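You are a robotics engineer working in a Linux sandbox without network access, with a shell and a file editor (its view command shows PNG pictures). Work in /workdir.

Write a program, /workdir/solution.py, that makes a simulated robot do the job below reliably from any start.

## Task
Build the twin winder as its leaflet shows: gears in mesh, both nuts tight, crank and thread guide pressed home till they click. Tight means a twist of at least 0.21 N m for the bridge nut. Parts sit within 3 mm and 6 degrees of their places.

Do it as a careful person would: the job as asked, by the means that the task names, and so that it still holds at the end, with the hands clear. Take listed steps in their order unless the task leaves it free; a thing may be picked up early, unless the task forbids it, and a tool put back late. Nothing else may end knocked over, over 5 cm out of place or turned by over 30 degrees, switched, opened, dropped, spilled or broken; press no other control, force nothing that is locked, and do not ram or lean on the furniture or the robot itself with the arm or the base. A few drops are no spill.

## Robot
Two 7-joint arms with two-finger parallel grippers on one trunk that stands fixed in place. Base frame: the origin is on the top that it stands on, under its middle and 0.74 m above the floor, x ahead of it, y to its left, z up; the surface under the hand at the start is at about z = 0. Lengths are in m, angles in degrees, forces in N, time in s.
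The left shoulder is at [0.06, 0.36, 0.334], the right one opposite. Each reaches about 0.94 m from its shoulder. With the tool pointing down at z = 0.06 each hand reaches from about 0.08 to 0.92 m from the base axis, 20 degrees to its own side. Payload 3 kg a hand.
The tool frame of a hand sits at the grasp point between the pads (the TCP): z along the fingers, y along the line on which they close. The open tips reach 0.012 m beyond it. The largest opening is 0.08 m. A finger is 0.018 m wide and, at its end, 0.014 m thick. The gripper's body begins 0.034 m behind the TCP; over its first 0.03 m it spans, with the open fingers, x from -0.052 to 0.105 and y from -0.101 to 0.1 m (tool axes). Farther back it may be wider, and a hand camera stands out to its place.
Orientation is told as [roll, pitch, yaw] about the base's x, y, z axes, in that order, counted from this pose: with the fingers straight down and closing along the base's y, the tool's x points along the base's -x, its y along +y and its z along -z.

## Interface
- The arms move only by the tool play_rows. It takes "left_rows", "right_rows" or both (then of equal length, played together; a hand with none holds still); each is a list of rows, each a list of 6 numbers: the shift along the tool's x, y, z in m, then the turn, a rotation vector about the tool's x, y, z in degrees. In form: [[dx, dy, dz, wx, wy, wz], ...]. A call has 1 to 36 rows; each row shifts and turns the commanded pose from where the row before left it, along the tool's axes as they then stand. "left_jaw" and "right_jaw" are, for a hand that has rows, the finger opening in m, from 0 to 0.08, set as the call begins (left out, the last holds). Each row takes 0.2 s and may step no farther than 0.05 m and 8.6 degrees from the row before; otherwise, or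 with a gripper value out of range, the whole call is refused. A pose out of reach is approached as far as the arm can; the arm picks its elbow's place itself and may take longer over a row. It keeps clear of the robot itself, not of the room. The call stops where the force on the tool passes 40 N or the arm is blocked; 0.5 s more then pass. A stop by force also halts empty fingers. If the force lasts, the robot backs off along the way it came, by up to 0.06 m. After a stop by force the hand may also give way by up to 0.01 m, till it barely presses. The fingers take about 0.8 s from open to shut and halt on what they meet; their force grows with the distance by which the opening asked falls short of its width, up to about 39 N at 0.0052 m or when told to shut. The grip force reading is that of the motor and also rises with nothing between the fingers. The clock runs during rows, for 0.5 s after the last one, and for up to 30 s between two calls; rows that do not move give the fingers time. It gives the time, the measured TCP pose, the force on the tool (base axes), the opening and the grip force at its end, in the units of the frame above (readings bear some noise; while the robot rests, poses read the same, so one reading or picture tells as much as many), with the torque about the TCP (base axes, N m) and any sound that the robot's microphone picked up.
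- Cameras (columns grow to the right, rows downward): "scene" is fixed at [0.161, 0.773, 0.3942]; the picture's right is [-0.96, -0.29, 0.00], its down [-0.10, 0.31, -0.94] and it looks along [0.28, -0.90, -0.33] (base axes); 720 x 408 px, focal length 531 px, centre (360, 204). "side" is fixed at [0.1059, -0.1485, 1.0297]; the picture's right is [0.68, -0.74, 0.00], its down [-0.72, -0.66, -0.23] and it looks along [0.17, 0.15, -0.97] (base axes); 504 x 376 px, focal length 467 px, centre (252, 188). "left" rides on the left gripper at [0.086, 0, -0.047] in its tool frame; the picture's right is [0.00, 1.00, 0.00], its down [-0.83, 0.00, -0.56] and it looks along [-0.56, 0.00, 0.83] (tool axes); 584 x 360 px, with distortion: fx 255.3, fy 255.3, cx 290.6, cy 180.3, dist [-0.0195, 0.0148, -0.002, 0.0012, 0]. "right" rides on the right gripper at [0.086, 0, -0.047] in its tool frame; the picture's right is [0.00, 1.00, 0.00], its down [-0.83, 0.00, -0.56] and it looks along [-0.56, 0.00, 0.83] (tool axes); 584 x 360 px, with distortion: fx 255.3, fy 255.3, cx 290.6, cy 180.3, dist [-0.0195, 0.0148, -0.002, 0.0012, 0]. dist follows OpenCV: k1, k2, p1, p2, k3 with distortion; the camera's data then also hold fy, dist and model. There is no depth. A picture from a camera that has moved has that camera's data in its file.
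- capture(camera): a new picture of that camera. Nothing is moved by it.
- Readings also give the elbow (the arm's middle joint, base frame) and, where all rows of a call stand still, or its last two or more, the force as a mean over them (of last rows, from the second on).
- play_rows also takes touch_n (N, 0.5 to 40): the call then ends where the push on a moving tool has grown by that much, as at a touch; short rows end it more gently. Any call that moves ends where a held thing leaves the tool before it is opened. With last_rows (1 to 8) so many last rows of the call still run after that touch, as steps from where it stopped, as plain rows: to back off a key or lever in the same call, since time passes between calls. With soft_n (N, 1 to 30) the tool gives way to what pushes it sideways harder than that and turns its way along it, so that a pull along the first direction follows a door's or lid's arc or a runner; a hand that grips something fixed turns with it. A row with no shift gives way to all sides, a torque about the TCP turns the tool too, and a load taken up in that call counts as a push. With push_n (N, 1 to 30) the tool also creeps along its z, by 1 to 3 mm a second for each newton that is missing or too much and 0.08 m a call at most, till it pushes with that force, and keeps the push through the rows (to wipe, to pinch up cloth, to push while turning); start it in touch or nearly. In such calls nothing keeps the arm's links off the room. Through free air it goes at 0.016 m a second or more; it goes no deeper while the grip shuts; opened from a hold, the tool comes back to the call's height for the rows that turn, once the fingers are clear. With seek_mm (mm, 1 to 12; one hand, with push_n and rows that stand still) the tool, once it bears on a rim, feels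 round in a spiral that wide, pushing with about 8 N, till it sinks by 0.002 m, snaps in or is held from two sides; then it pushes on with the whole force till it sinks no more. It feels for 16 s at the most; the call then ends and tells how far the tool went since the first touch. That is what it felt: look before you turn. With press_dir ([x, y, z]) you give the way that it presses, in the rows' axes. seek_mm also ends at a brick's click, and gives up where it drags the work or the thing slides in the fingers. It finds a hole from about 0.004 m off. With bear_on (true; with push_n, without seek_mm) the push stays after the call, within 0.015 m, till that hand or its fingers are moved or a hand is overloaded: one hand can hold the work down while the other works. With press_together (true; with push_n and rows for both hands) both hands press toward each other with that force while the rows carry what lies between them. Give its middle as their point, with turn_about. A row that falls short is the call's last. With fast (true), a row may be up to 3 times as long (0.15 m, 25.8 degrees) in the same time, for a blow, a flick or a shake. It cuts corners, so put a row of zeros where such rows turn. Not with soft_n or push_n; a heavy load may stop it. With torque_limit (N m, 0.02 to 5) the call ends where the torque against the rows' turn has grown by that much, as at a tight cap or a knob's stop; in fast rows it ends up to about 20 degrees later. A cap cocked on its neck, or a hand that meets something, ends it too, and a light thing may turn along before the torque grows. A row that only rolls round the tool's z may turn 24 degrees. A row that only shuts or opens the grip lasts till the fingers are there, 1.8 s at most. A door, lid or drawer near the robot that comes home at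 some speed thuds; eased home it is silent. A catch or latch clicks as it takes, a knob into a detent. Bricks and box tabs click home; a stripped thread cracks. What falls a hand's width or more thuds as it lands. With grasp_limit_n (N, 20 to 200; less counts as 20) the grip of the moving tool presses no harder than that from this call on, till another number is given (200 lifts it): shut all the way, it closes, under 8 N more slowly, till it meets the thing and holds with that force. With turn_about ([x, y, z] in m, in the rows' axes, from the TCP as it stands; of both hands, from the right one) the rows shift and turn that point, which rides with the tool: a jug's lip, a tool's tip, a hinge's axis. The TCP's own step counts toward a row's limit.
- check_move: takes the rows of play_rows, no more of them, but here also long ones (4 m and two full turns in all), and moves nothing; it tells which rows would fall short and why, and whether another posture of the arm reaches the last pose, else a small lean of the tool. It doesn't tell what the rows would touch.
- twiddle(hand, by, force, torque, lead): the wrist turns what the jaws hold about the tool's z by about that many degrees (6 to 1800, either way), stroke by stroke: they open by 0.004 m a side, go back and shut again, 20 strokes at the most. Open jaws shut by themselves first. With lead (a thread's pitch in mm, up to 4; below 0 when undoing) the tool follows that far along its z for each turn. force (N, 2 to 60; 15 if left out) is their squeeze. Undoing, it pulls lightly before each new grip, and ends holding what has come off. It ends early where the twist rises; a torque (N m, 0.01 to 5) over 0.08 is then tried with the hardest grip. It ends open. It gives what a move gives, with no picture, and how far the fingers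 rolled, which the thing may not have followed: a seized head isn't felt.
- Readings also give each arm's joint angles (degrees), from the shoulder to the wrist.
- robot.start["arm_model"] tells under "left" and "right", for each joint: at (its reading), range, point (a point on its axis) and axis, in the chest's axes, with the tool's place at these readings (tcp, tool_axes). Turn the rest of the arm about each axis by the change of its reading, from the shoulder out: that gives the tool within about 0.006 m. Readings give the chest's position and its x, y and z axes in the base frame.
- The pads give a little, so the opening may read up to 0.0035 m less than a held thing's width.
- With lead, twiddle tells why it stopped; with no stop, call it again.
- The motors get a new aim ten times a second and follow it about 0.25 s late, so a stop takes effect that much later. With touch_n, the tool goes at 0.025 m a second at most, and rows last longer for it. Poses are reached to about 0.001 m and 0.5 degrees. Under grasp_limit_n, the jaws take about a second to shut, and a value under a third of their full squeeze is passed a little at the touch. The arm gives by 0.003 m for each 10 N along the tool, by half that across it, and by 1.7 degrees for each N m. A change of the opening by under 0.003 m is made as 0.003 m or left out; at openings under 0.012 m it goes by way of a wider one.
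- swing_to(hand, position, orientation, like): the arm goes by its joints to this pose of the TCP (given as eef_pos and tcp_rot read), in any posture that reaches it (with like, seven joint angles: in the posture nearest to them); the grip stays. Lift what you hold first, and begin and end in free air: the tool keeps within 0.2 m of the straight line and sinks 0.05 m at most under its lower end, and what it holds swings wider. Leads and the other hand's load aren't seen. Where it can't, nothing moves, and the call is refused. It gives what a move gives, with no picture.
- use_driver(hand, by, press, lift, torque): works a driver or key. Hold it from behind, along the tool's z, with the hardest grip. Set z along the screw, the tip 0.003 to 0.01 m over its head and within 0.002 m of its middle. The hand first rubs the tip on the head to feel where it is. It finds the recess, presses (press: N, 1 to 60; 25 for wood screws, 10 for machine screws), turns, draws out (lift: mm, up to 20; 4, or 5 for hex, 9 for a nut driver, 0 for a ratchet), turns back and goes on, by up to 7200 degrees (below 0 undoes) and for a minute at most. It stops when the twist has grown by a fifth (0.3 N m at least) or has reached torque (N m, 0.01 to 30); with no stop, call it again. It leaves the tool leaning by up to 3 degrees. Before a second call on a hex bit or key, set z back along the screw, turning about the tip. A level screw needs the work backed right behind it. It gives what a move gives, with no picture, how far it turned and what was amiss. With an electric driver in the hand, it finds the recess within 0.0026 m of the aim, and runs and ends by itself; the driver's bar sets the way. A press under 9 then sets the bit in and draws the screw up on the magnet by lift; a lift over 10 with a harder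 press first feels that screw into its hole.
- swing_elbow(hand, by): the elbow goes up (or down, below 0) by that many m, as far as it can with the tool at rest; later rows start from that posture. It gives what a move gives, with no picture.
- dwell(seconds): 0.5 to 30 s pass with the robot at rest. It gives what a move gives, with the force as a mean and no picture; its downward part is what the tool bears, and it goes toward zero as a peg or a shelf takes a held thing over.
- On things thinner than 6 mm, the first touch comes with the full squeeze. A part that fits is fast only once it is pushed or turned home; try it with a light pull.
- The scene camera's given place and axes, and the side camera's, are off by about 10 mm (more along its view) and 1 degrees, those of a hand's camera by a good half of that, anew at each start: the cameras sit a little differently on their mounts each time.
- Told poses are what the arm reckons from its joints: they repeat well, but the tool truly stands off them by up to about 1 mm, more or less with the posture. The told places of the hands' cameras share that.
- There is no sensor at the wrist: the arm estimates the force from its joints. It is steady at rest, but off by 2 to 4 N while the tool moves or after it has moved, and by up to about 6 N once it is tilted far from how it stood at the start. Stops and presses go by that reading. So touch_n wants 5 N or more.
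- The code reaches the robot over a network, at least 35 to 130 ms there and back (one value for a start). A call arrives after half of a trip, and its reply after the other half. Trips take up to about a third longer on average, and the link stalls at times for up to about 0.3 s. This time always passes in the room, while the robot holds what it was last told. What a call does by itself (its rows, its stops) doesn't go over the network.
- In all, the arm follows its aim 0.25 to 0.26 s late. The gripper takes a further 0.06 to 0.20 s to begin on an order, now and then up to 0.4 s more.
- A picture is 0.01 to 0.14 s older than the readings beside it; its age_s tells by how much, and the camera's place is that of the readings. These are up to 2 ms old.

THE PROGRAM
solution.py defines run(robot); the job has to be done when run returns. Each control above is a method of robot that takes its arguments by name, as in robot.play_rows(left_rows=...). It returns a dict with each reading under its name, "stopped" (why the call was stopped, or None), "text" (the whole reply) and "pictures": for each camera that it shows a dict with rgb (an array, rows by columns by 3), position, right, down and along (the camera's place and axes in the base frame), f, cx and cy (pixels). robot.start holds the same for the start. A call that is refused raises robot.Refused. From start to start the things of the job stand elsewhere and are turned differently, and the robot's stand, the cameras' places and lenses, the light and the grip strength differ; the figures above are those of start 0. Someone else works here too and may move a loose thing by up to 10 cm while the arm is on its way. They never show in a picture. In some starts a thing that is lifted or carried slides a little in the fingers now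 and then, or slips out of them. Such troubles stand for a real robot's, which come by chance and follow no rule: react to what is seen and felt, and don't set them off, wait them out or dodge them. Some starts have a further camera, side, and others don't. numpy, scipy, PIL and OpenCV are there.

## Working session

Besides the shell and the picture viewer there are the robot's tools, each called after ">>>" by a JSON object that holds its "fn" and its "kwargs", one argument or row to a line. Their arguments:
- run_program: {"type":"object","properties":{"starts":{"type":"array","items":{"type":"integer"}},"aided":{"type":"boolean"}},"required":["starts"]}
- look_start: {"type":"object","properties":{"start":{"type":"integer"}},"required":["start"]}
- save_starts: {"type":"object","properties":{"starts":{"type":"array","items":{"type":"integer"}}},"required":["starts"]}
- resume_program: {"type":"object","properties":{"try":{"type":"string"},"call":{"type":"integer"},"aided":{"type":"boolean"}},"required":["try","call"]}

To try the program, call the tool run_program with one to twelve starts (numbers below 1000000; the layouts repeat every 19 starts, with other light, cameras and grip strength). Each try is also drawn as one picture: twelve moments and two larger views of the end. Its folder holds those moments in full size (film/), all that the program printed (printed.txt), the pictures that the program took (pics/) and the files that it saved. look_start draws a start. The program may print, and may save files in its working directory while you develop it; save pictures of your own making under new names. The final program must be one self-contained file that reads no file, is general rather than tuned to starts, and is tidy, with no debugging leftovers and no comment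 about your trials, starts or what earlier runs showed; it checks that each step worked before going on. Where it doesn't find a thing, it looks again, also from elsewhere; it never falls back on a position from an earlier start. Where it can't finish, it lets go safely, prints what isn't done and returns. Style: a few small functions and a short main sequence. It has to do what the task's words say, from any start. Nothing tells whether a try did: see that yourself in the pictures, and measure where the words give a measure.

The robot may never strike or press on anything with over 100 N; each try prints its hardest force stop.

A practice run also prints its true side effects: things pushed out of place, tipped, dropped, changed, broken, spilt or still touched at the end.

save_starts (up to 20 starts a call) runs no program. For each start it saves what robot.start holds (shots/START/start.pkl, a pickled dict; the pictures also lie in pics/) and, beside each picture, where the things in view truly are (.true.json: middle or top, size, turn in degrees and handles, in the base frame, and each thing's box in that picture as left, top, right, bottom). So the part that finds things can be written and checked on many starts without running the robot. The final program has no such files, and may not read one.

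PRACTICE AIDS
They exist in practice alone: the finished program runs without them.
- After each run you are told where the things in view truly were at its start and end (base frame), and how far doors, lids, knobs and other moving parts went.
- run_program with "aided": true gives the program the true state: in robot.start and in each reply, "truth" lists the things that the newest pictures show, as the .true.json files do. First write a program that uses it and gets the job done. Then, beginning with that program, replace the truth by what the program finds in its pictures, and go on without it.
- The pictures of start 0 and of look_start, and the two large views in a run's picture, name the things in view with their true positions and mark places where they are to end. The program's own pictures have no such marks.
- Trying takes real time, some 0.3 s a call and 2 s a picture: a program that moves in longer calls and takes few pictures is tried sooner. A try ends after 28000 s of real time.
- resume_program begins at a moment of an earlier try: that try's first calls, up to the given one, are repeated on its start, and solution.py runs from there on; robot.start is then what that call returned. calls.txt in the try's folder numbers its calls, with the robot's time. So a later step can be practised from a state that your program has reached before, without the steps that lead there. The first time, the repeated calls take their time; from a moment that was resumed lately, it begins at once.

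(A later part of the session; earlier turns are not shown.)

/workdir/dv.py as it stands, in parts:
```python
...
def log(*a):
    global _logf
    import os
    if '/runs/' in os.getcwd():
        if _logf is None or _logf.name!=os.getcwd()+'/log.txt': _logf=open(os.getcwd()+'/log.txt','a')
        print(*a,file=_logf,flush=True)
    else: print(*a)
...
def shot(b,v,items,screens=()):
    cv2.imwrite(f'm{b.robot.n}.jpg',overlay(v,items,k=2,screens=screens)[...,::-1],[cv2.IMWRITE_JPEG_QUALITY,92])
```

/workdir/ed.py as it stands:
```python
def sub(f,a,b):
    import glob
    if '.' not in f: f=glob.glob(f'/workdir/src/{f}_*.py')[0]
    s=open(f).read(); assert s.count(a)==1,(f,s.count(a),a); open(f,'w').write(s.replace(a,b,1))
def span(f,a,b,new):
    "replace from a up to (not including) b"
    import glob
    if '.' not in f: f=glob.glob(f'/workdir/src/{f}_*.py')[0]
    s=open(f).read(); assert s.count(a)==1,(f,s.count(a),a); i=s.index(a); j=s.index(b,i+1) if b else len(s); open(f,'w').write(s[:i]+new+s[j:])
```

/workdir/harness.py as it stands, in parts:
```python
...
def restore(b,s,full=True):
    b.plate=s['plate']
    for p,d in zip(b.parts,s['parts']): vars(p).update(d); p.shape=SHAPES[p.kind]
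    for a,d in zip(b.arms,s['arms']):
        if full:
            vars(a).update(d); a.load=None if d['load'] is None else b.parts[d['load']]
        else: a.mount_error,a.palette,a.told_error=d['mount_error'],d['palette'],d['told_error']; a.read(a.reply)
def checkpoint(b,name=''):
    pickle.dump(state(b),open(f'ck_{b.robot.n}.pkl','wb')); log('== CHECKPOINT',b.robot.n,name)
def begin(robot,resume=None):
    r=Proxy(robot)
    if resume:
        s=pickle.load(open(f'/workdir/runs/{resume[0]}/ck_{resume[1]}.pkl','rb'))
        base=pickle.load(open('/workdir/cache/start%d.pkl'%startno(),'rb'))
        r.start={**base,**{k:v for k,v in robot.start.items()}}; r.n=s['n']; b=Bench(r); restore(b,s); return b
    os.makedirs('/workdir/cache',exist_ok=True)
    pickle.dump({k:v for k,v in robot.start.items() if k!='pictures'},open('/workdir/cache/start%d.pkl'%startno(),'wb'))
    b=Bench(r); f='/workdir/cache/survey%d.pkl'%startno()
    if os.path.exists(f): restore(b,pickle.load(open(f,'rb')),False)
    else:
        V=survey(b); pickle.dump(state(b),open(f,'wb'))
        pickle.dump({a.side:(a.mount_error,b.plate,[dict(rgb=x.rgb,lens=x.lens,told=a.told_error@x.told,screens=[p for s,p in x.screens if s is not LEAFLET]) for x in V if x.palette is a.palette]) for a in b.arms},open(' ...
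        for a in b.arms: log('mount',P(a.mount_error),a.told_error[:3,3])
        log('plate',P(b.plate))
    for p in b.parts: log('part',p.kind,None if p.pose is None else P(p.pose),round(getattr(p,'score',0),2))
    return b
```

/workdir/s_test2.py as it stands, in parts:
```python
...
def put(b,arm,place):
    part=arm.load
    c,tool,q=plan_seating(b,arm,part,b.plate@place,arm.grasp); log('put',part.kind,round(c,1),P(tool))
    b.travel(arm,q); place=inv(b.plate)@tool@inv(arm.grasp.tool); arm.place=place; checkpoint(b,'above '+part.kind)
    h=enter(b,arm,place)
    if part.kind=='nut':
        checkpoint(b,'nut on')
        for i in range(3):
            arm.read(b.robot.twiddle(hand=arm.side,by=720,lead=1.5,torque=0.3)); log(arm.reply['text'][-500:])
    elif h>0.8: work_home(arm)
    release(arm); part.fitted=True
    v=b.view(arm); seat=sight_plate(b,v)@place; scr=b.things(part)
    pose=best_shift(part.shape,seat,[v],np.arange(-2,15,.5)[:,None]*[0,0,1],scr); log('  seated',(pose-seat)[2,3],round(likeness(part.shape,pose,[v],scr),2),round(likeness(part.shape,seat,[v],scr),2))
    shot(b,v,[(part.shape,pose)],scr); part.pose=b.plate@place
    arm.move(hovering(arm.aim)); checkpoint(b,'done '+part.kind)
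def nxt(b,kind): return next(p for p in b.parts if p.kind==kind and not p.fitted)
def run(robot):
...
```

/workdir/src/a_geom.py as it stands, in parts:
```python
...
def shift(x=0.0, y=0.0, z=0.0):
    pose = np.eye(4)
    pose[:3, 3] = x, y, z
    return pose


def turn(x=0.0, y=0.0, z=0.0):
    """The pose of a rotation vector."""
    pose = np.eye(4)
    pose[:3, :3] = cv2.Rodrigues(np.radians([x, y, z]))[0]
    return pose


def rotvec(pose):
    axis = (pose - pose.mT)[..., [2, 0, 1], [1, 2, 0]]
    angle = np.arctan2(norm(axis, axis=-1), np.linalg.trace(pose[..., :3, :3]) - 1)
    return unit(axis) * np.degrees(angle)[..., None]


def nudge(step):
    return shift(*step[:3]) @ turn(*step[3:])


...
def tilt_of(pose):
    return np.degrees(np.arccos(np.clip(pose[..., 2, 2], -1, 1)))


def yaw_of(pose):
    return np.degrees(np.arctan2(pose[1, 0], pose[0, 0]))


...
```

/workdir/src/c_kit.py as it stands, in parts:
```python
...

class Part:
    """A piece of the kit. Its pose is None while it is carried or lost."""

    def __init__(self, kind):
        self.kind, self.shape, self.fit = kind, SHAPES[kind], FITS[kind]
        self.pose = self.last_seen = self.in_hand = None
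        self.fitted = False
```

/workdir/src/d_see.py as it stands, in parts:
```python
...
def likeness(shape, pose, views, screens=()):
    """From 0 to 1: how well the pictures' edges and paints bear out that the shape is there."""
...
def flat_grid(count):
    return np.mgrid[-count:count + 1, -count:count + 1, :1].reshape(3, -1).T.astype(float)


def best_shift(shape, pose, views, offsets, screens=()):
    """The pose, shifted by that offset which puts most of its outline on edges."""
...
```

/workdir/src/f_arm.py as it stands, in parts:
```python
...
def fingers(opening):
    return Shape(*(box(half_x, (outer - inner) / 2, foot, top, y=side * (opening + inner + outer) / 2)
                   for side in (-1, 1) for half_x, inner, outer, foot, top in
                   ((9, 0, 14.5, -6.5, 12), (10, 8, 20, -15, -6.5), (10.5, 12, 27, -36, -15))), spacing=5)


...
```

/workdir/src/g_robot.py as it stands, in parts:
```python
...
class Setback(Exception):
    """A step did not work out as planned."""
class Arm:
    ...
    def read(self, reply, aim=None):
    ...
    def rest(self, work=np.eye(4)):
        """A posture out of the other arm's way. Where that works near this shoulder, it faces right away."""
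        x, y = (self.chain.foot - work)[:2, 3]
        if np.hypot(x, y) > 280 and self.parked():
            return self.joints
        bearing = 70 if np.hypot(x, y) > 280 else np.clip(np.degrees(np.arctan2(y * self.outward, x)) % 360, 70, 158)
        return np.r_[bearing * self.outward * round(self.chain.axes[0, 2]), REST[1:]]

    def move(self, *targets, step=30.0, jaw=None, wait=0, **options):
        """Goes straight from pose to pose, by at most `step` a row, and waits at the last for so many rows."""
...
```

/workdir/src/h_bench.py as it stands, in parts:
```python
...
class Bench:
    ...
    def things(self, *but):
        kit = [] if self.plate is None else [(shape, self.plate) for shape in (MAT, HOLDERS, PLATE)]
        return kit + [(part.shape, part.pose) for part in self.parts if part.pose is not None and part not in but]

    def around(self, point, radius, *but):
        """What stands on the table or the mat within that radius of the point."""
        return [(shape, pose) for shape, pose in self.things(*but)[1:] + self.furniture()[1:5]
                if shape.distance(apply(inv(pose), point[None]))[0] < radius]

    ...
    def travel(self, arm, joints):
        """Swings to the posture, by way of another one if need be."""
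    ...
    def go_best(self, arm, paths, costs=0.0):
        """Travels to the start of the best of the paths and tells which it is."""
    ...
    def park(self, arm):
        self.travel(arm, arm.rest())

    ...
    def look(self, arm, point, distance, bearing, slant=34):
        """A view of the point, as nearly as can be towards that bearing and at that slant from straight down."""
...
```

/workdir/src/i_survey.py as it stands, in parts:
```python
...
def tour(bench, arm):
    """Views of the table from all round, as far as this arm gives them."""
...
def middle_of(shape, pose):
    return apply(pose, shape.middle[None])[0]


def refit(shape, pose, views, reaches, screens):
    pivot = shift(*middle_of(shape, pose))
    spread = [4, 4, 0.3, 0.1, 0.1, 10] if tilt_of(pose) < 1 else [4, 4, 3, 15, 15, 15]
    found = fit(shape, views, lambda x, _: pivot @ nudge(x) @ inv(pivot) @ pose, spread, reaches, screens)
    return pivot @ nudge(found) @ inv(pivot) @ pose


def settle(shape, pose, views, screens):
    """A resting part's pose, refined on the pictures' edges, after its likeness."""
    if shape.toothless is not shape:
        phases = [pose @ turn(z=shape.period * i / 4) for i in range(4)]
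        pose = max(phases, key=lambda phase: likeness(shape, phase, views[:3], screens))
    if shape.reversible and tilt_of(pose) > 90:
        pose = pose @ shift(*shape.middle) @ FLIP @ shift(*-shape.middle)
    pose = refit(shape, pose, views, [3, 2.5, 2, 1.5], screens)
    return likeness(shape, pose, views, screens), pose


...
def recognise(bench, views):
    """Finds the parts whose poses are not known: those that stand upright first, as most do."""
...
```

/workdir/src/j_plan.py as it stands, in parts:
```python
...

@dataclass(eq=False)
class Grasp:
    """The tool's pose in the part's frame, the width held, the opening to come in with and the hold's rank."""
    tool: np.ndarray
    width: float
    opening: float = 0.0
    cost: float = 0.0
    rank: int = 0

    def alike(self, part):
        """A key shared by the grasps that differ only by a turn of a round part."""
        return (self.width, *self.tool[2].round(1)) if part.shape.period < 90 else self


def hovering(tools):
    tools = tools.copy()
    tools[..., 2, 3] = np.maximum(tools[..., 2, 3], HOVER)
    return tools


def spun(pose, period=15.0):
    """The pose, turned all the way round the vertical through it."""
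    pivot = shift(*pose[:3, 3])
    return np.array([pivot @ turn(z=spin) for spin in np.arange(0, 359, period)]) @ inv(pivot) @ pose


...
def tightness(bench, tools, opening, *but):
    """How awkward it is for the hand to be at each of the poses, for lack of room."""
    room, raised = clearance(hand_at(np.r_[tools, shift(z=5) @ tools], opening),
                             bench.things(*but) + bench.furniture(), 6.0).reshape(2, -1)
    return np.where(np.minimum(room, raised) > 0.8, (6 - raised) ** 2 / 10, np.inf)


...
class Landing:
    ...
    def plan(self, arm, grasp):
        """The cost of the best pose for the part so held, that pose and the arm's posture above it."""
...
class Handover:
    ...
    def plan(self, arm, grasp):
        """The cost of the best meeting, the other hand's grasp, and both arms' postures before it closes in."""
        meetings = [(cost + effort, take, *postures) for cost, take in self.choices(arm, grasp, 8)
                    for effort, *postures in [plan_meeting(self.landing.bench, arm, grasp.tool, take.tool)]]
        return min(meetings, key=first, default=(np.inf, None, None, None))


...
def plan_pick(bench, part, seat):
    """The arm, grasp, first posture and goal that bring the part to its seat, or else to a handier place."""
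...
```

```bash
cd /workdir && cat > src/k_hold.py <<'E'

# ---------------------------------------------------------------- getting a part into the hand


def locate(bench, part, views):
    """Refines the part's pose in new views, and forgets it if they don't show the part there."""
    screens = bench.around(part.pose[:3, 3], 120, part)
    guesses = [part.pose, best_shift(part.shape, part.pose, views, 1.5 * flat_grid(7), screens)]
    score, pose = max((settle(part.shape, guess, views, screens) for guess in guesses), key=first)
    log("  locate", round(score, 2), middle_of(part.shape, pose) - middle_of(part.shape, part.pose), rotvec(inv(part.pose) @ pose))
    shot(bench, views[-1], [(part.shape, pose)], screens)
    part.last_seen, part.pose = part.pose, pose if score > 0.35 else None
    if part.pose is None or norm(middle_of(part.shape, pose) - middle_of(part.shape, part.last_seen)) > 4:
        raise Setback(f"the {part.kind} is not where it was")


def check_hold(arm):
    if arm.gap < arm.grasp.width - 4.5:
        part, arm.load = arm.load, None
        part.pose, part.last_seen = None, arm.tool
        raise Setback(f"the {part.kind} is not in the fingers")


def take(bench, arm, part, grasp, views=()):
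    """From some way off: looks, comes in and closes the fingers on the part."""
    views = [*views, bench.view(arm)]
    arm.move(part.pose @ grasp.tool @ shift(z=-STANDOFF), jaw=grasp.opening)
    locate(bench, part, [*views, bench.view(arm)])
    tool = part.pose @ grasp.tool
    if arm.move(tool @ shift(z=8 - STANDOFF), tool, step=5, touch_n=9)["stopped"]:
        part.pose = None
        raise Setback(f"the fingers met something at the {part.kind}")
    arm.move(tool, jaw=0, wait=2)
    arm.load, arm.grasp, part.in_hand = part, grasp, inv(arm.tool) @ part.pose
    check_hold(arm)


def release(arm):
    part, arm.load = arm.load, None
    part.pose = arm.tool @ part.in_hand
    let_go(arm)


def let_go(arm):
    arm.move(arm.aim, jaw=arm.grasp.width + 7)
    arm.move(arm.tool @ shift(z=-60), step=15)


def sight_load(arm, view):
    """Learns how the part sits in the fingers. One view tells its height poorly, so small changes of that are ignored."""
    def slid(x, _=None):
        return arm.tool @ nudge(x) @ part.in_hand

    part = arm.load
    found = fit(part.shape, [view], slid, [3, 3, 3, 1, 3, 3], [6, 4, 3, 2, 2])
    log("  free", found)
    if abs(found[2]) < 1.8:
        found = fit(part.shape, [view], slid, [3, 3, 0.1, 0.5, 2, 3], [3, 2, 2], start=found)
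    part.in_hand = nudge(found) @ part.in_hand
    log("  hand", found, round(likeness(part.shape, arm.tool @ part.in_hand, [view]), 2))


def hand_over(bench, giver, handover):
    part, taker = giver.load, giver.other
    sight_load(giver, bench.view(giver))
    cost, grasp, giving, taking = handover.plan(giver, Grasp(inv(part.in_hand), giver.grasp.width))
    if cost == np.inf:
        raise Setback(f"the {part.kind} cannot be handed over")
    bench.travel(giver, giving)
    part.pose = giver.tool @ part.in_hand
    bench.travel(taker, taking)
    take(bench, taker, part, grasp, [bench.view(giver)])
    giver.load = None
    let_go(giver)
    bench.park(giver)
    part.pose = None


def carry(bench, arm, landing):
    """Takes the load to above the landing, and tells the pose that it is to have there."""
    cost, pose, joints = landing.plan(arm, arm.grasp)
    if cost == np.inf:
        raise Setback(f"there is no room to set the {arm.load.kind} down")
    bench.travel(arm.other, arm.other.rest(pose))
    bench.travel(arm, joints)
    check_hold(arm)
    return pose


def set_down(bench, arm, landing):
    part = arm.load
    tool = carry(bench, arm, landing) @ inv(part.in_hand)
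    arm.move(shift(z=20) @ tool)
    arm.move(shift(z=-5) @ tool, step=3, touch_n=5)
    release(arm)
    arm.move(hovering(arm.aim))
    part.pose, part.last_seen = None, part.pose


def pick(bench, part, seat):
    """Lifts the part, and tells by which arm and for what goal."""
    arm, grasp, joints, goal = plan_pick(bench, part, seat)
    bench.travel(arm.other, arm.other.rest(part.pose))
    bench.travel(arm, joints)
    take(bench, arm, part, grasp)
    part.pose = None
    arm.move(hovering(arm.aim), step=20)
    check_hold(arm)
    if isinstance(goal, Handover):
        hand_over(bench, arm, goal)
        return arm.other, goal.landing
    return arm, goal
E
cat > src/l_seat.py <<'E'

# ---------------------------------------------------------------- putting a part in its place


def sight_plate(bench, view, screens=()):
    """The plate's pose as this view has it."""
    def moved(x, _=None):
        return bench.plate @ shift(*x[:2]) @ turn(z=x[2])

    found = fit(PLATE, [view], moved, [2, 2, 0.5], [5, 3, 2, 2], [*bench.things()[3:], *screens])
    log("  plate", found)
    return moved(found)


def enter(bench, arm, place):
    """Lowers the load onto its mate till it bears. Tells where the tool is once the part is home."""
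    part, entry = arm.load, arm.load.fit.entry
    arm.move(shift(z=entry + 10) @ bench.plate @ place @ inv(part.in_hand))
    check_hold(arm)
    view = bench.view(arm)
    sight_load(arm, view)
    plate = sight_plate(bench, view, [(part.shape, arm.tool @ part.in_hand)])
    shot(bench, view, [(part.shape, arm.tool @ part.in_hand), (PLATE, plate)])
    home = plate @ place @ inv(part.in_hand)
    log("  want", home[:3, 3])
    arm.move(shift(z=entry + 4) @ home, shift(z=-4) @ home, step=3, touch_n=7)
    log("  height", round((arm.tool - home)[2, 3], 1))
    if (arm.tool - home)[2, 3] > entry - 2:
        arm.move(arm.aim, wait=3, push_n=10, seek_mm=3)
        log("  height", round((arm.tool - home)[2, 3], 1))
    return home


def work_down(arm, push):
    held, twist = arm.tool @ arm.load.in_hand, arm.load.fit.twist
    arm.move(*(held @ turn(z=twist * side) @ inv(arm.load.in_hand) for side in (1, -1, 1, -1, 0)), step=2, wait=3, push_n=push)


def press(bench, arm, part):
    """Presses on the part with the fingertips, and tells how high over its seat it then stands."""
    tools = spun(part.pose @ shift(z=part.fit.face + 12) @ FLIP)
    room = tightness(bench, shift(z=5) @ tools, part.fit.gap + 4)
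    tool = tools[bench.go_best(arm, np.stack([hovering(tools), tools], 1), room)]
    arm.move(shift(z=25) @ tool, jaw=part.fit.gap, wait=3)
    arm.move(shift(z=-4) @ tool, step=3, touch_n=7)
    log("  felt", round((arm.tool - tool)[2, 3], 1))
    arm.move(arm.aim, wait=8, push_n=part.fit.push)
    height = (arm.tool - tool)[2, 3]
    log("  pressed", round(height, 1))
    arm.move(hovering(tool))
    return height
E
python3 - <<'E'
from ed import *
sub('i','''    if shape.reversible and tilt_of(pose) > 90:
        pose = pose @ shift(*shape.middle) @ FLIP @ shift(*-shape.middle)
''','')
sub('i','if tilt_of(pose) < 1 else','if tilt_of(pose) % 179 < 1.1 else')
sub('i','for i in range(4)]\n        pose = max(phases','for i in range(-1, 3)]\n        pose = max(phases')
span('c','@dataclass\nclass Fit:','class Part:','''@dataclass
class Fit:
    """How a part goes home: the height over its seat at which it meets its mate, the push (N) and twist that
    work it down, the height of the face to press on and the gap that the fingertips leave for a pin there."""
    entry: float
    push: float
    twist: float
    face: float = 0.0
    gap: float = 13.0


FITS = {"bush": Fit(9.5, 24, 10, 18, 0), "big gear": Fit(14, 8, 2), "spindle gear": Fit(14, 8, 4),
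        "idler gear": Fit(14, 8, 3), "spacer": Fit(51, 20, 6, 32), "bar": Fit(42, 14, 0.4),
        "nut": Fit(11, 6, 0, 14), "guide": Fit(12, 30, 5, 53, 0), "crank": Fit(10, 30, 3, 11, 0),
        **{f"{colour} reel": Fit(41, 16, 6, 48) for colour in COLOURS},
        **{f"{colour} bobbin": Fit(16, 20, 6, 13) for colour in COLOURS}}


''')
sub('/workdir/harness.py',"p.shape=SHAPES[p.kind]","p.shape=SHAPES[p.kind]; p.fit=FITS[p.kind]")
E
cat > solution.py <<'E'
import sys
sys.path.insert(0,'/workdir')
from harness import *
def put(b,arm,landing,seat):
    part=arm.load
    place=inv(b.plate)@carry(b,arm,landing)
    home=enter(b,arm,place)
    if part.kind=='nut':
        checkpoint(b,'nut on')
        for i in range(2):
            arm.read(b.robot.twiddle(hand=arm.side,by=1800,lead=1.5,torque=0.3)); log({k:v for k,v in arm.reply.items() if k not in b.robot.start})
    else:
        for push in (10,part.fit.push):
            if (arm.tool-home)[2,3]>0.8: work_down(arm,push); log('  height',round((arm.tool-home)[2,3],1))
    release(arm); part.fitted=True; part.pose=seat if part.shape.reversible else b.plate@place
    v=b.view(arm); scr=b.things(part); log('  seated',round(likeness(part.shape,part.pose,[v],scr),2)); shot(b,v,[(part.shape,part.pose)],scr)
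    arm.move(hovering(arm.aim))
    if part.fit.face: press(b,arm,part)
    checkpoint(b,'done '+part.kind)
def nxt(b,kind): return next(p for p in b.parts if p.kind==kind and not p.fitted)
def run(robot):
    b=begin(robot); last=None
    for kind,place in STEPS[sum(p.fitted for p in b.parts):]:
        part=nxt(b,kind)
        if 'gear' in kind:
            if last: place=place@turn(z=-90+part.shape.period*(0.5-(yaw_of(inv(b.plate)@last.pose)-90)/last.shape.period))
            last=part
        put(b,*pick(b,part,b.plate@place),b.plate@place)
E
```

```text
(no output)
```

>>> {"fn": "run_program", "kwargs": {
  "starts": [2,0]
}}

```text
start 2: the program crashed; ended at 263 s after 143 calls; force stops 0; side effects: none; picture: runs/018_start2/film.png
truly, at the start (base frame, m): brass bush middle [0.244, 0.044, 0.018], turned 140.0 degrees; brass bush middle [0.484, 0.204, 0.018], turned 130.0 degrees; brass bush middle [0.297, 0.148, 0.018], turned 36.0 degrees; brass bush middle [0.425, -0.142, 0.018], turned -48.0 degrees; big gear middle [0.163, 0.228, 0.04], turned 89.0 degrees; spindle gear middle [0.383, 0.318, 0.042], turned 52.0 degrees; idler gear middle [0.14, 0.128, 0.025], turned -56.0 degrees; spindle gear middle [0.452, 0.286, 0.042], turned 78.0 degrees; bridge bar middle [0.465, -0.02, 0.023], turned -90.0 degrees; spacer tube middle [0.212, -0.037, 0.025], turned -25.0 degrees; red thread bobbin middle [0.295, -0.25, 0.016], turned -90.0 degrees; red thread reel middle [0.25, -0.315, 0.033], turned -90.0 degrees; spacer tube middle [0.261, -0.185, 0.025], turned -113.0 degrees; green thread bobbin middle [0.183, -0.281, 0.012], turned -177.0 degrees; green thread reel middle [0.32, -0.371, 0.033], turned 111.0 degrees; bridge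 nut middle [0.356, -0.213, 0.016], turned -166.0 degrees
truly, at the end (base frame, m): brass bush middle [0.244, 0.044, 0.018], turned 161.0 degrees; brass bush middle [0.319, -0.041, 0.024], turned 72.0 degrees; brass bush middle [0.319, -0.01, 0.024], turned 51.0 degrees; brass bush middle [0.319, -0.07, 0.024], turned 179.0 degrees; big gear middle [0.163, 0.228, 0.04], turned 89.0 degrees; spindle gear middle [0.383, 0.318, 0.042], turned 52.0 degrees; idler gear middle [0.14, 0.128, 0.025], turned -56.0 degrees; spindle gear middle [0.452, 0.286, 0.042], turned 78.0 degrees; bridge bar middle [0.465, -0.02, 0.023], turned -90.0 degrees; spacer tube middle [0.212, -0.037, 0.025], turned -25.0 degrees; red thread bobbin middle [0.295, -0.25, 0.016], turned -90.0 degrees; red thread reel middle [0.25, -0.315, 0.033], turned -90.0 degrees; spacer tube middle [0.261, -0.185, 0.025], turned -114.0 degrees; green thread bobbin middle [0.183, -0.281, 0.012], turned -177.0 degrees; green thread reel middle [0.32, -0.371, 0.033], turned 111.0 degrees; bridge nut middle [0.356, -0.213, 0.016], turned -166.0 degrees
Traceback (most recent call last):
  File "solution.py", line 28, in run
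    put(b,*pick(b,part,b.plate@place),b.plate@place)
           ~~~~^^^^^^^^^^^^^^^^^^^^^^
  File "<string>", line 1268, in pick
  File "<string>", line 1181, in check_hold
dv.Setback: the bush is not in the fingers

start 0: the program crashed; ended at 385 s after 228 calls; force stops 1, the hardest at 40 N; side effects: none; picture: runs/018_start0/film.png
truly, at the start (base frame, m): brass bush middle [0.237, 0.097, 0.018], turned -170.0 degrees; brass bush middle [0.356, 0.144, 0.018], turned -28.0 degrees; brass bush middle [0.49, 0.182, 0.018], turned -140.0 degrees; brass bush middle [0.431, 0.164, 0.018], turned 70.0 degrees; big gear middle [0.151, 0.09, 0.04], turned 75.0 degrees; spindle gear middle [0.15, 0.214, 0.01], turned 135.0 degrees; idler gear middle [0.306, 0.302, 0.034], turned 12.0 degrees; spindle gear middle [0.505, 0.267, 0.033], turned -168.0 degrees; bridge bar middle [0.465, -0.02, 0.023], turned -90.0 degrees; spacer tube middle [0.239, -0.09, 0.025], turned 31.0 degrees; red thread bobbin middle [0.295, -0.25, 0.016], turned -90.0 degrees; red thread reel middle [0.248, -0.396, 0.024], turned 43.0 degrees; spacer tube middle [0.295, -0.185, 0.025], turned -90.0 degrees; green thread bobbin middle [0.184, -0.314, 0.012], turned 102.0 degrees; green thread reel middle [0.312, -0.412, 0.015], turned -177.0 degrees; bridge nut middle [0.344, -0.208, 0.016], turned 41.0 degrees
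truly, at the end (base frame, m): brass bush middle [0.319, -0.069, 0.024], turned 176.0 degrees; brass bush middle [0.319, -0.039, 0.024], turned -21.0 degrees; brass bush middle [0.319, 0.032, 0.024], turned -36.0 degrees; brass bush middle [0.319, -0.01, 0.024], turned 67.0 degrees; big gear middle [0.318, 0.032, 0.059], turned 97.0 degrees; spindle gear middle [0.319, -0.01, 0.052], turned -2.0 degrees; idler gear middle [0.319, -0.04, 0.044], turned 81.0 degrees; spindle gear middle [0.319, -0.07, 0.052], turned -88.0 degrees; bridge bar middle [0.319, -0.02, 0.061], turned -90.0 degrees; spacer tube middle [0.318, 0.081, 0.041], turned -60.0 degrees; red thread bobbin middle [0.295, -0.25, 0.016], turned -90.0 degrees; red thread reel middle [0.248, -0.396, 0.024], turned 43.0 degrees; spacer tube middle [0.318, -0.12, 0.041], turned -15.0 degrees; green thread bobbin middle [0.183, -0.314, 0.012], turned 102.0 degrees; green thread reel middle [0.312, -0.412, 0.015], turned -177.0 degrees; bridge nut middle [0.344, -0.208, 0.016], turned 46.0 degrees
Traceback (most recent call last):
  File "solution.py", line 28, in run
    put(b,*pick(b,part,b.plate@place),b.plate@place)
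           ~~~~^^^^^^^^^^^^^^^^^^^^^^
  File "<string>", line 1268, in pick
  File "<string>", line 1181, in check_hold
dv.Setback: the nut is not in the fingers
```

```bash
cd /workdir && ./lg 2 | sed -n '/^plan/,$p' | grep -v "^ #" | cut -c1-150 | head -150
```

```text
plan bush [ 425. -142. 9.] 0 seat 0 1.5 right slant 0 0 at [-0. -0. 24.] 30 [ 30 -4 0 151 0 33 -135]
 locate 0.8 [0.29 0.14 0.01] [0. 0. 0.]
 free [-0.84 -0.03 0.55 0.08 -1.35 0.01]
 hand [-0.28 -0.13 0. 0.01 -0.17 0. ] 0.74
 plate [ 0.12 -0.01 -0.25]
 want [317.78 -70.22 38.55]
 height 7.8
 height 3.8
 height 0.1
 seated 0.74
 felt 0.6
 pressed 0.5
== CHECKPOINT 95 done bush
plan bush [484. 204. 9.] 0 seat 0 1.2 right slant 0 0 at [ 0. 0. 24.] 30 [ 53 37 0 88 0 54 -64]
 locate 0.83 [-0.56 -0.02 -0.04] [0. 0. 0.]
 free [-0.55 0.09 0.48 -0.02 -1.22 -0. ]
 hand [-0.11 0.12 0. 0.01 -0.15 0. ] 0.73
 plate [ 0.42 -0.56 -0.08]
 want [318.75 -40.17 38.85]
 height 5.5
 height -0.1
 seated 0.64
 felt 0.6
 pressed 0.5
== CHECKPOINT 116 done bush
plan bush [297. 148. 9.] 0 seat 0 1.1 right slant 0 0 at [ 0. -0. 24.] 30 [ 64 14 0 124 0 40 18]
 locate 0.79 [ 0.04 0.48 -0.02] [-0. -0. 0.]
 free [-0.48 -0.06 0.84 0.06 -0.85 0. ]
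 hand [ 0.63 -0.07 0. 0.02 0.04 -0.01] 0.71
 plate [ 0.42 -0.28 -0.13]
 want [318.72 -9.73 38.32]
 height 0.1
 seated 0.68
 felt 0.8
 pressed 0.7
== CHECKPOINT 136 done bush
plan bush [244. 44. 9.] 0 seat 0 1.2 right slant 0 0 at [ 0. -0. 24.] 30 [ 65 -1 0 147 0 34 18]
 locate 0.83 [ 0.08 0.1 -0.05] [ 0. -0. 0.]
```

```bash
cd /workdir && ./lg 2 | tail -6 | cut -c1-250; ./lg 0 | sed -n '/^plan spindle/,$p' | cut -c1-200 | grep -v "swing\|^ free"
```

```text
 #137 t255.0 swing r [243.2 44.4 174.7] F [0.3, -0.7, -0.4] gap 0.0 
 #139 t256.4 play_ r {right_jaw: 0.03} [244.2 44.3 70.1] F [0.7, -1.3, -1.0] gap 30.0 
 locate 0.83 [ 0.08 0.1 -0.05] [ 0. -0. 0.]
 #141 t258.7 play_ r {touch_n: 9} [244.6 44.1 32.1] F [-0.6, -0.1, 0.6] gap 30.0 
 #142 t260.5 play_ r {right_jaw: 0.0} [244.5 44.1 32.3] F [-0.4, 0.1, -0.4] gap 14.9 
 #143 t262.9 play_ r [244.1 44.2 174.2] F [-0.5, 0.0, -1.0] gap 0.0 heard: thud | STOP 8: the held thing left the tool
plan spindle gear [504. 267. -0.] 0 seat 0 1.2 right slant 0 0 at [-0. -0. 39.] 29 [ 54 50 0 64 0 65 -11]
 #88 t147.2 play_ r {right_jaw: 0.029} [505.1 267.3 75.3] F [-1.4, 1.9, 0.0] gap 29.0 
 locate 0.71 [-0.06 0.39 -0.01] [ 0. 0. -1.22]
 #90 t149.8 play_ r {touch_n: 9} [505.3 267.6 37.1] F [0.1, 0.4, 0.9] gap 29.0 
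 #91 t151.6 play_ r {right_jaw: 0.0} [505.1 267.6 36.8] F [0.1, 0.3, 0.8] gap 14.8 
 #92 t153.6 play_ r [504.8 267.6 173.5] F [-0.1, 0.4, -2.4] gap 14.8 
 #94 t158.4 play_ r [317.8 -69.9 80.4] F [-0.2, 0.2, 0.7] gap 14.8 
 hand [-0.79 -0.06 0. 0.01 -0.49 0. ] 0.69
 plate [ 0.17 -0.1 0.1 ]
 want [318.04 -70.89 57.55]
 #96 t161.5 play_ r {touch_n: 7} [318.9 -69.6 56. ] F [0.3, 0.2, -0.2] gap 14.8 | STOP 11: touch
 height -0.2
 #97 t162.9 play_ r {right_jaw: 0.022} [319.4 -70.5 56.1] F [0.2, -0.6, -0.5] gap 21.7 
 #98 t164.5 play_ r [319.4 -71.9 116.1] F [0.8, -0.1, -1.3] gap 21.7 
 seated 0.49
 #100 t165.5 play_ r [319.4 -71.5 173.3] F [0.6, 1.0, -0.9] gap 21.7 
== CHECKPOINT 100 done spindle gear
plan idler gear [305. 302. 9.] 0 seat 0 1.0 right slant 0 0 at [-0. -0. 39.] 29 [69 37 0 88 0 54 12]
 #104 t175.1 play_ r {right_jaw: 0.029} [306.6 302.4 84.4] F [-0.2, 0.9, -0.3] gap 28.7 
 locate 0.76 [ 0.15 0.21 -0. ] [0. 0. 0.47]
 #106 t177.5 play_ r {touch_n: 9} [306.6 302.4 46.2] F [-0.1, 1.3, 0.9] gap 28.7 
 #107 t178.8 play_ r {right_jaw: 0.0} [306.6 302.3 46.2] F [-0.2, 1.1, 1.3] gap 14.8 
 #108 t180.8 play_ r [306.2 302.4 174. ] F [-0.9, 0.3, -1.6] gap 14.8 
 #110 t185.0 play_ r [319.1 -39.3 80.7] F [-0.1, 0.4, -1.0] gap 14.8 
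 hand [ 1.37 0.04 0. -0.03 0.07 1.21] 0.56
 plate [ 0.25 -0.19 0.16]
 want [316.82 -39.17 57.96]
 #112 t188.0 play_ r {touch_n: 7} [317.9 -38.6 57.6] F [-0.3, -0.7, -0.7] gap 14.8 | STOP 11: touch
 height 1.0
 #113 t190.7 play_ r {push_n: 10} [318.7 -38.5 57.2] F [-0.2, -2.7, 9.7] gap 14.8 
 height 0.6
 #114 t192.1 play_ r {right_jaw: 0.022} [318.5 -38.5 57.1] F [-0.3, 0.1, -0.9] gap 21.7 
 #115 t193.4 play_ r [317.8 -38. 113.4] F [0.1, 1.7, 0.3] gap 21.7 
 seated 0.46
 #117 t194.5 play_ r [317.9 -38.6 170.1] F [-0.3, 0.8, -0.3] gap 21.7 
== CHECKPOINT 117 done idler gear
plan spindle gear [180. 215. 19.] 107 air 0 4.3 right slant 27 135 at [-4. 1. 12.] 40 [ 67 23 4 109 27 60 51]
 #121 t203.3 play_ r {right_jaw: 0.04} [185.8 215.6 52.8] F [-0.7, -2.0, -0.9] gap 39.7 
 locate 0.75 [ 0.01 -0.12 0.19] [ 0.48 -3.12 0.63]
 #123 t205.9 play_ r {touch_n: 9} [169.1 214.1 18.1] F [0.9, -1.2, -0.3] gap 39.7 
 #124 t207.4 play_ r {right_jaw: 0.0} [169.2 214. 18.1] F [0.9, -1.3, -0.1] gap 25.2 
 #125 t209.6 play_ r [168.8 213.2 174.3] F [-0.6, 0.2, -1.7] gap 25.2 
 hand [ 0.33 -0.15 -0. -0.03 0.34 0.58] 0.69
 #131 t221.1 play_ l {left_jaw: 0.025} [355.7 61. 228.2] F [-1.5, -1.0, -0.9] gap 24.9 
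 locate 0.72 [-0.13 -1.51 -0.28] [-1.61 -3.07 -3.49]
 #133 t223.7 play_ l {touch_n: 9} [343.2 24.9 220.3] F [-2.7, -3.1, -0.9] gap 24.9 
 #134 t225.3 play_ l {left_jaw: 0.0} [343.2 24.9 220.2] F [-3.0, -3.1, -0.8] gap 14.8 
 #135 t226.7 play_ r {right_jaw: 0.033} [338.9 0. 215.1] F [2.0, 0.5, -1.1] gap 33.3 
 #136 t228.1 play_ r [358. -56.2 228.2] F [2.2, 1.4, -1.8] gap 33.3 
 #139 t237.5 play_ l [316.7 -10.2 82. ] F [0.7, 0.5, 0.1] gap 14.8 
 hand [ 1.2 -0.26 0. -0.01 0.62 0.39] 0.63
 plate [0.62 0.11 0.08]
 want [317.19 -11.42 58.3 ]
 #141 t240.4 play_ l {touch_n: 7} [317.2 -11.4 59. ] F [-1.2, 1.2, 0.9] gap 14.8 | STOP 11: touch
 height 0.9
 #142 t243.2 play_ l {push_n: 10} [318.2 -12.3 58.6] F [0.3, 1.4, 7.9] gap 14.8 
 height 0.5
 #143 t245.0 play_ l {left_jaw: 0.022} [318.1 -12.2 58.6] F [-1.6, 0.2, 0.3] gap 21.7 
 #144 t246.6 play_ l [316.4 -10.6 115.2] F [-1.6, 0.8, 0.3] gap 21.7 
 seated 0.45
 #146 t247.8 play_ l [317.2 -11.1 171.5] F [-0.9, 0.9, -0.4] gap 21.7 
== CHECKPOINT 146 done spindle gear
plan big gear [150. 90. 0.] 0 seat 0 1.9 right slant 7 7 at [ 0. 0. 52.] 22 [ 55 2 21 140 6 42 -139]
 #151 t260.5 play_ r {right_jaw: 0.022} [156.3 92.9 88.6] F [-0.7, 1.6, 0.6] gap 22.3 
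 locate 0.76 [-0.25 0.19 0.05] [-0. 0. 0.22]
 #153 t263.2 play_ r {touch_n: 9} [151.2 90.8 50.6] F [-0.4, 0.4, -0.9] gap 22.3 
 #154 t264.7 play_ r {right_jaw: 0.0} [151.2 90.8 50.6] F [-0.5, 0.2, -0.5] gap 7.8 
 #155 t266.7 play_ r [151.1 90.6 174.4] F [0.0, 0.8, -1.2] gap 7.8 
 #157 t269.5 play_ r [318.3 32.5 93.2] F [-1.5, 0.2, -1.5] gap 7.8 
 hand [ 0.06 -0.26 -0. -0.03 -0.25 -0.38] 0.55
 plate [0.47 0.38 0.17]
 want [317.54 32.26 70.59]
 #159 t272.6 play_ r {touch_n: 7} [319.4 32.5 69.4] F [-0.1, -0.1, 0.2] gap 7.8 | STOP 11: touch
 height 0.2
 #160 t273.5 play_ r {right_jaw: 0.015} [318.4 32.4 69.3] F [-0.4, -0.2, -0.3] gap 14.8 
 #161 t274.9 play_ r [321.7 38. 129.3] F [-0.9, 0.3, -1.2] gap 14.8 
 seated 0.68
 #163 t276.0 play_ r [321.9 37.7 173.6] F [-0.1, 0.5, -0.6] gap 14.8 
== CHECKPOINT 163 done big gear
plan spacer [238. -90. 9.] 0 seat 0 1.6 left slant 0 0 at [-0. 0. 30.] 32 [ 68 3 0 140 0 36 20]
 posture differs [ -7. 0. 0. 115. 0. 65. -88.] [18.5, 0.0, -25.3, 114.9, 0.0, 65.0, -87.7]
 #168 t289.4 play_ l {left_jaw: 0.032} [237.9 -90.3 76.4] F [-0.4, 0.1, 0.8] gap 31.6 
 locate 0.83 [0.24 0.4 0.03] [-0. -0. -0.]
 #170 t292.0 play_ l {touch_n: 9} [238.3 -89.8 39. ] F [0.7, -1.0, -0.1] gap 31.6 
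 #171 t293.5 play_ l {left_jaw: 0.0} [238.3 -89.7 39. ] F [0.8, -1.1, 0.0] gap 16.8 
 #172 t295.5 play_ l [237.6 -89.4 175.2] F [-0.7, -1.0, -1.0] gap 16.8 
 #174 t299.8 play_ l [317.6 80. 116.1] F [0.7, -1.0, 1.4] gap 16.8 
 hand [-1.72 0.39 -0.01 -0. -0.21 -0. ] 0.6
 plate [0.38 0.02 0.04]
 want [318.61 81.17 55.44]
 #176 t304.9 play_ l {touch_n: 7} [318.4 80.5 60.8] F [-1.6, -1.5, 1.7] gap 16.8 | STOP 22: touch
 height 5.6
 #177 t308.6 play_ l {push_n: 10} [318.5 80.8 54.9] F [-3.4, -0.7, 10.1] gap 16.8 
 height -0.3
 #178 t310.1 play_ l {left_jaw: 0.025} [318.4 80.9 54.7] F [-2.8, -0.3, -0.4] gap 24.9 
 #179 t311.4 play_ l [318.3 81.5 110.9] F [-0.1, 0.0, -0.9] gap 24.9 
 seated 0.57
 #181 t312.7 play_ l [318. 82. 170.9] F [0.8, -0.2, -1.5] gap 24.9 
 #183 t315.3 play_ l {left_jaw: 0.013} [316.8 80.1 93.5] F [0.5, -0.3, -1.0] gap 12.8 
 #184 t317.9 play_ l {touch_n: 7} [317.6 79.8 69.1] F [-0.9, -0.1, 1.5] gap 12.8 | STOP 10: touch
 felt 0.3
 #185 t320.3 play_ l {push_n: 20} [318. 79.4 69. ] F [-2.7, 2.6, 21.3] gap 12.8 
 pressed 0.2
 #186 t321.6 play_ l [315.7 80.5 167.3] F [-0.1, -0.5, -0.7] gap 12.8 
== CHECKPOINT 186 done spacer
plan spacer [ 294. -185. 9.] 0 seat 0 0.7 left slant 0 0 at [ 0. 0. 30.] 32 [ 66 19 0 117 0 43 -54]
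 #189 t326.2 play_ l {left_jaw: 0.032} [ 294.8 -185.1 76.5] F [0.7, 1.3, -1.7] gap 31.9 
 locate 0.81 [0.28 0.29 0.02] [-0. 0. -0.01]
 #191 t328.7 play_ l {touch_n: 9} [ 294.3 -185. 38.4] F [0.0, -0.6, -0.8] gap 31.9 
 #192 t330.1 play_ l {left_jaw: 0.0} [ 294.3 -185. 38.4] F [0.0, -0.6, -0.6] gap 17.1 
 #193 t332.0 play_ l [ 294.7 -184.6 174.9] F [-1.1, 0.3, 0.4] gap 17.1 
 #195 t335.4 play_ l [ 316.8 -120.3 115.6] F [-0.8, 0.2, 1.3] gap 17.1 
 hand [-0.31 -0.07 0. -0.02 -1.03 -0. ] 0.47
 plate [0.58 0.55 0.01]
 want [ 317.44 -119.62 54.72]
 #197 t340.9 play_ l {touch_n: 7} [ 317.3 -120.6 54.4] F [-2.0, 1.0, 2.9] gap 17.1 | STOP 23: touch
 height -0.1
 #198 t341.9 play_ l {left_jaw: 0.025} [ 317.3 -120.6 54.4] F [-1.9, 0.3, 2.3] gap 25.2 
 #199 t343.4 play_ l [ 318.1 -120.1 114.3] F [0.0, -0.9, 2.2] gap 25.2 
 seated 0.8
 #201 t344.7 play_ l [ 319.1 -120.8 175. ] F [0.2, 0.5, -0.3] gap 25.2 
 #203 t347.3 play_ l {left_jaw: 0.013} [ 316.5 -120.2 93.7] F [0.0, 0.2, 0.1] gap 13.3 
 #204 t350.0 play_ l {touch_n: 7} [ 316.9 -120.4 69.2] F [-0.2, 0.7, 1.2] gap 13.3 | STOP 10: touch
 felt 0.4
 #205 t352.4 play_ l {push_n: 20} [ 317.1 -120.6 69.1] F [-3.3, 5.7, 18.9] gap 13.3 
 pressed 0.3
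 #206 t353.7 play_ l [ 316.6 -119.2 166.1] F [-1.5, -0.6, -0.2] gap 13.3 
== CHECKPOINT 206 done spacer
plan bar [464. -20. 19.] 0 seat 0 5.0 left slant 13 12 at [ -1. -20. 13.] 46 [ 55 12 -8 130 -15 28 -30]
 #209 t357.1 play_ l {left_jaw: 0.046} [454.4 -40.1 67.6] F [-1.7, 1.1, 0.6] gap 46.1 
 locate 0.84 [0.28 0.08 0.08] [-0.02 -0. -0.09]
 #211 t359.6 play_ l {touch_n: 9} [464.1 -40. 31.3] F [0.2, -0.8, 0.2] gap 46.1 
 #212 t360.9 play_ l {left_jaw: 0.0} [464.1 -40. 31.3] F [0.3, -0.8, 0.3] gap 32.2 
 #213 t363.1 play_ l [463.5 -39.9 174.9] F [0.9, 0.6, -2.9] gap 32.2 
 #215 t366.1 play_ l [317.5 -40.1 121.6] F [0.2, -1.7, -2.4] gap 32.2 
 hand [ 0.09 1.58 0. 0.01 0.14 -0.23] 0.75
 plate [0.42 0.41 0.02]
 want [315.53 -39.6 69.13]
 #217 t371.0 play_ l {touch_n: 7} [316.3 -39.8 69.1] F [0.3, 1.6, 1.0] gap 32.2 | STOP 20: touch
 height 0.2
 #218 t372.4 play_ l {left_jaw: 0.039} [316.3 -39.7 69.1] F [0.6, 2.0, 0.7] gap 39.4 
 #219 t373.8 play_ l [302.1 -39.6 127.7] F [1.0, -0.1, -0.8] gap 39.4 
 seated 0.41
 #221 t374.9 play_ l [301.9 -39.5 174.8] F [-2.6, -0.2, -2.2] gap 39.4 
== CHECKPOINT 221 done bar
plan nut [ 343. -208. 9.] 0 seat 0 1.1 left slant 0 0 at [ 0. 0. 16.] 43 [ 63 25 0 107 0 46 -56]
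 #224 t380.4 play_ l {left_jaw: 0.0434} [ 343.3 -208.7 63.5] F [0.5, -1.1, 1.8] gap 43.2 
 locate 0.78 [0.35 0.24 0.02] [-0. 0. -0.]
 #226 t382.8 play_ l {touch_n: 9} [ 343.4 -208. 25.3] F [-1.9, 1.2, 0.4] gap 43.2 
 #227 t384.1 play_ l {left_jaw: 0.0} [ 343.3 -207.9 25.2] F [-1.9, 1.3, 0.4] gap 28.7 
 #228 t385.3 play_ l [ 343.5 -207.1 83.5] F [-2.0, 0.3, 0.3] gap 0.0 | STOP 4: the held thing left the tool
```

View /workdir/runs/018_start0/film.png

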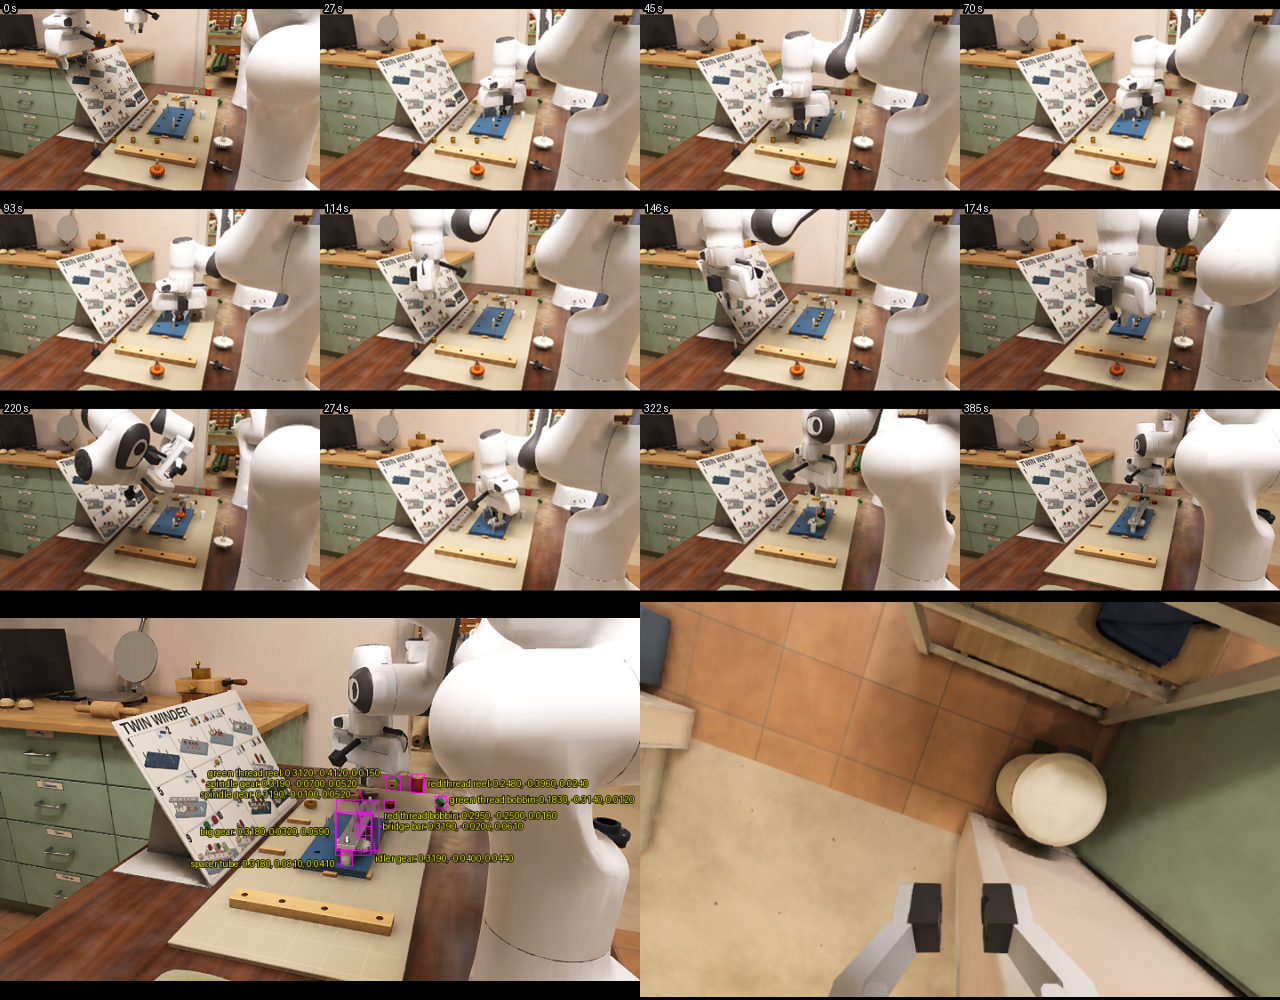

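```bash
cd /workdir && ./lg 0 | grep -B4 -A3 "40\b.*N\|force on" | cut -c1-260 | head -20; cat >> src/i_survey.py <<'E'


def look_round(bench, point):
    """Views of the point from all sides, by the arm that is at work or else by the other."""
    views = []
    for arm in sorted(bench.arms, key=Arm.parked):
        if len(views) < 4:
            bench.travel(arm.other, arm.other.rest(shift(*point)))
            for bearing in range(-160, 180, 60):
                with contextlib.suppress(Setback):
                    views.append(bench.look(arm, point, 250, bearing * arm.outward, 28))
    return views


def search(bench, part):
    """Looks for a lost part round where it was last seen, and then everywhere."""
    if part.last_seen is not None:
        recognise(bench, look_round(bench, (*part.last_seen[:2, 3], MAT_TOP)))
    if part.pose is None:
        views = look_round(bench, bench.plate[:3, 3])
        for arm in sorted(bench.arms, key=Arm.parked):
            bench.park(arm.other)
            views += tour(bench, arm)
        recognise(bench, views)
    if part.pose is None:
        raise Setback(f"the {part.kind} is not to be seen")
    log("found", part.kind, P(part.pose), part.score)
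E
python3 - <<'E'
from ed import *
sub('/workdir/solution.py',"b=begin(robot);","b=begin(robot,('018_start0',221));")
sub('/workdir/solution.py',"        put(b,*pick(b,part,b.plate@place),b.plate@place)","""        for i in range(3):
            try:
                if part.pose is None: search(b,part)
                put(b,*pick(b,part,b.plate@place),b.plate@place); break
            except Setback as e:
                log('SETBACK',e)
                for a in b.arms:
                    if a.load: raise
                    if a.tool[2,3]<160: a.move(hovering(a.tool))""")
E
```

```text
 #54 t87.2 play_ r {touch_n: 7} [318.5 -8.8 44.3] F [0.2, 1.5, -2.0] gap 15.1 STOP 7: touch
 height 7.6
 #55 t93.5 play_ r {push_n: 10, seek_mm: 3} [318.1 -9.5 41.6] F [-0.5, 1.5, -0.6] gap 15.1 went: [-0.0005, -0.0009, -0.0022] | STOP 4: it sank and bears again, or is held from two sides
 height 4.9
 #56 t95.9 play_ r {push_n: 10} [318.5 -9.3 37.4] F [-1.8, 2.3, 0.0] gap 14.8 | STOP 10: the force on the tool passed its limit at 40 N (the readings are from after the stop)
 height 0.7
 #57 t96.8 play_ r {right_jaw: 0.023} [318.5 -9.3 37.4] F [-1.5, 2.0, -0.3] gap 22.9 
 #58 t98.4 play_ r [318.4 -9.9 97.4] F [0.2, -0.3, -2.6] gap 22.9 
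```

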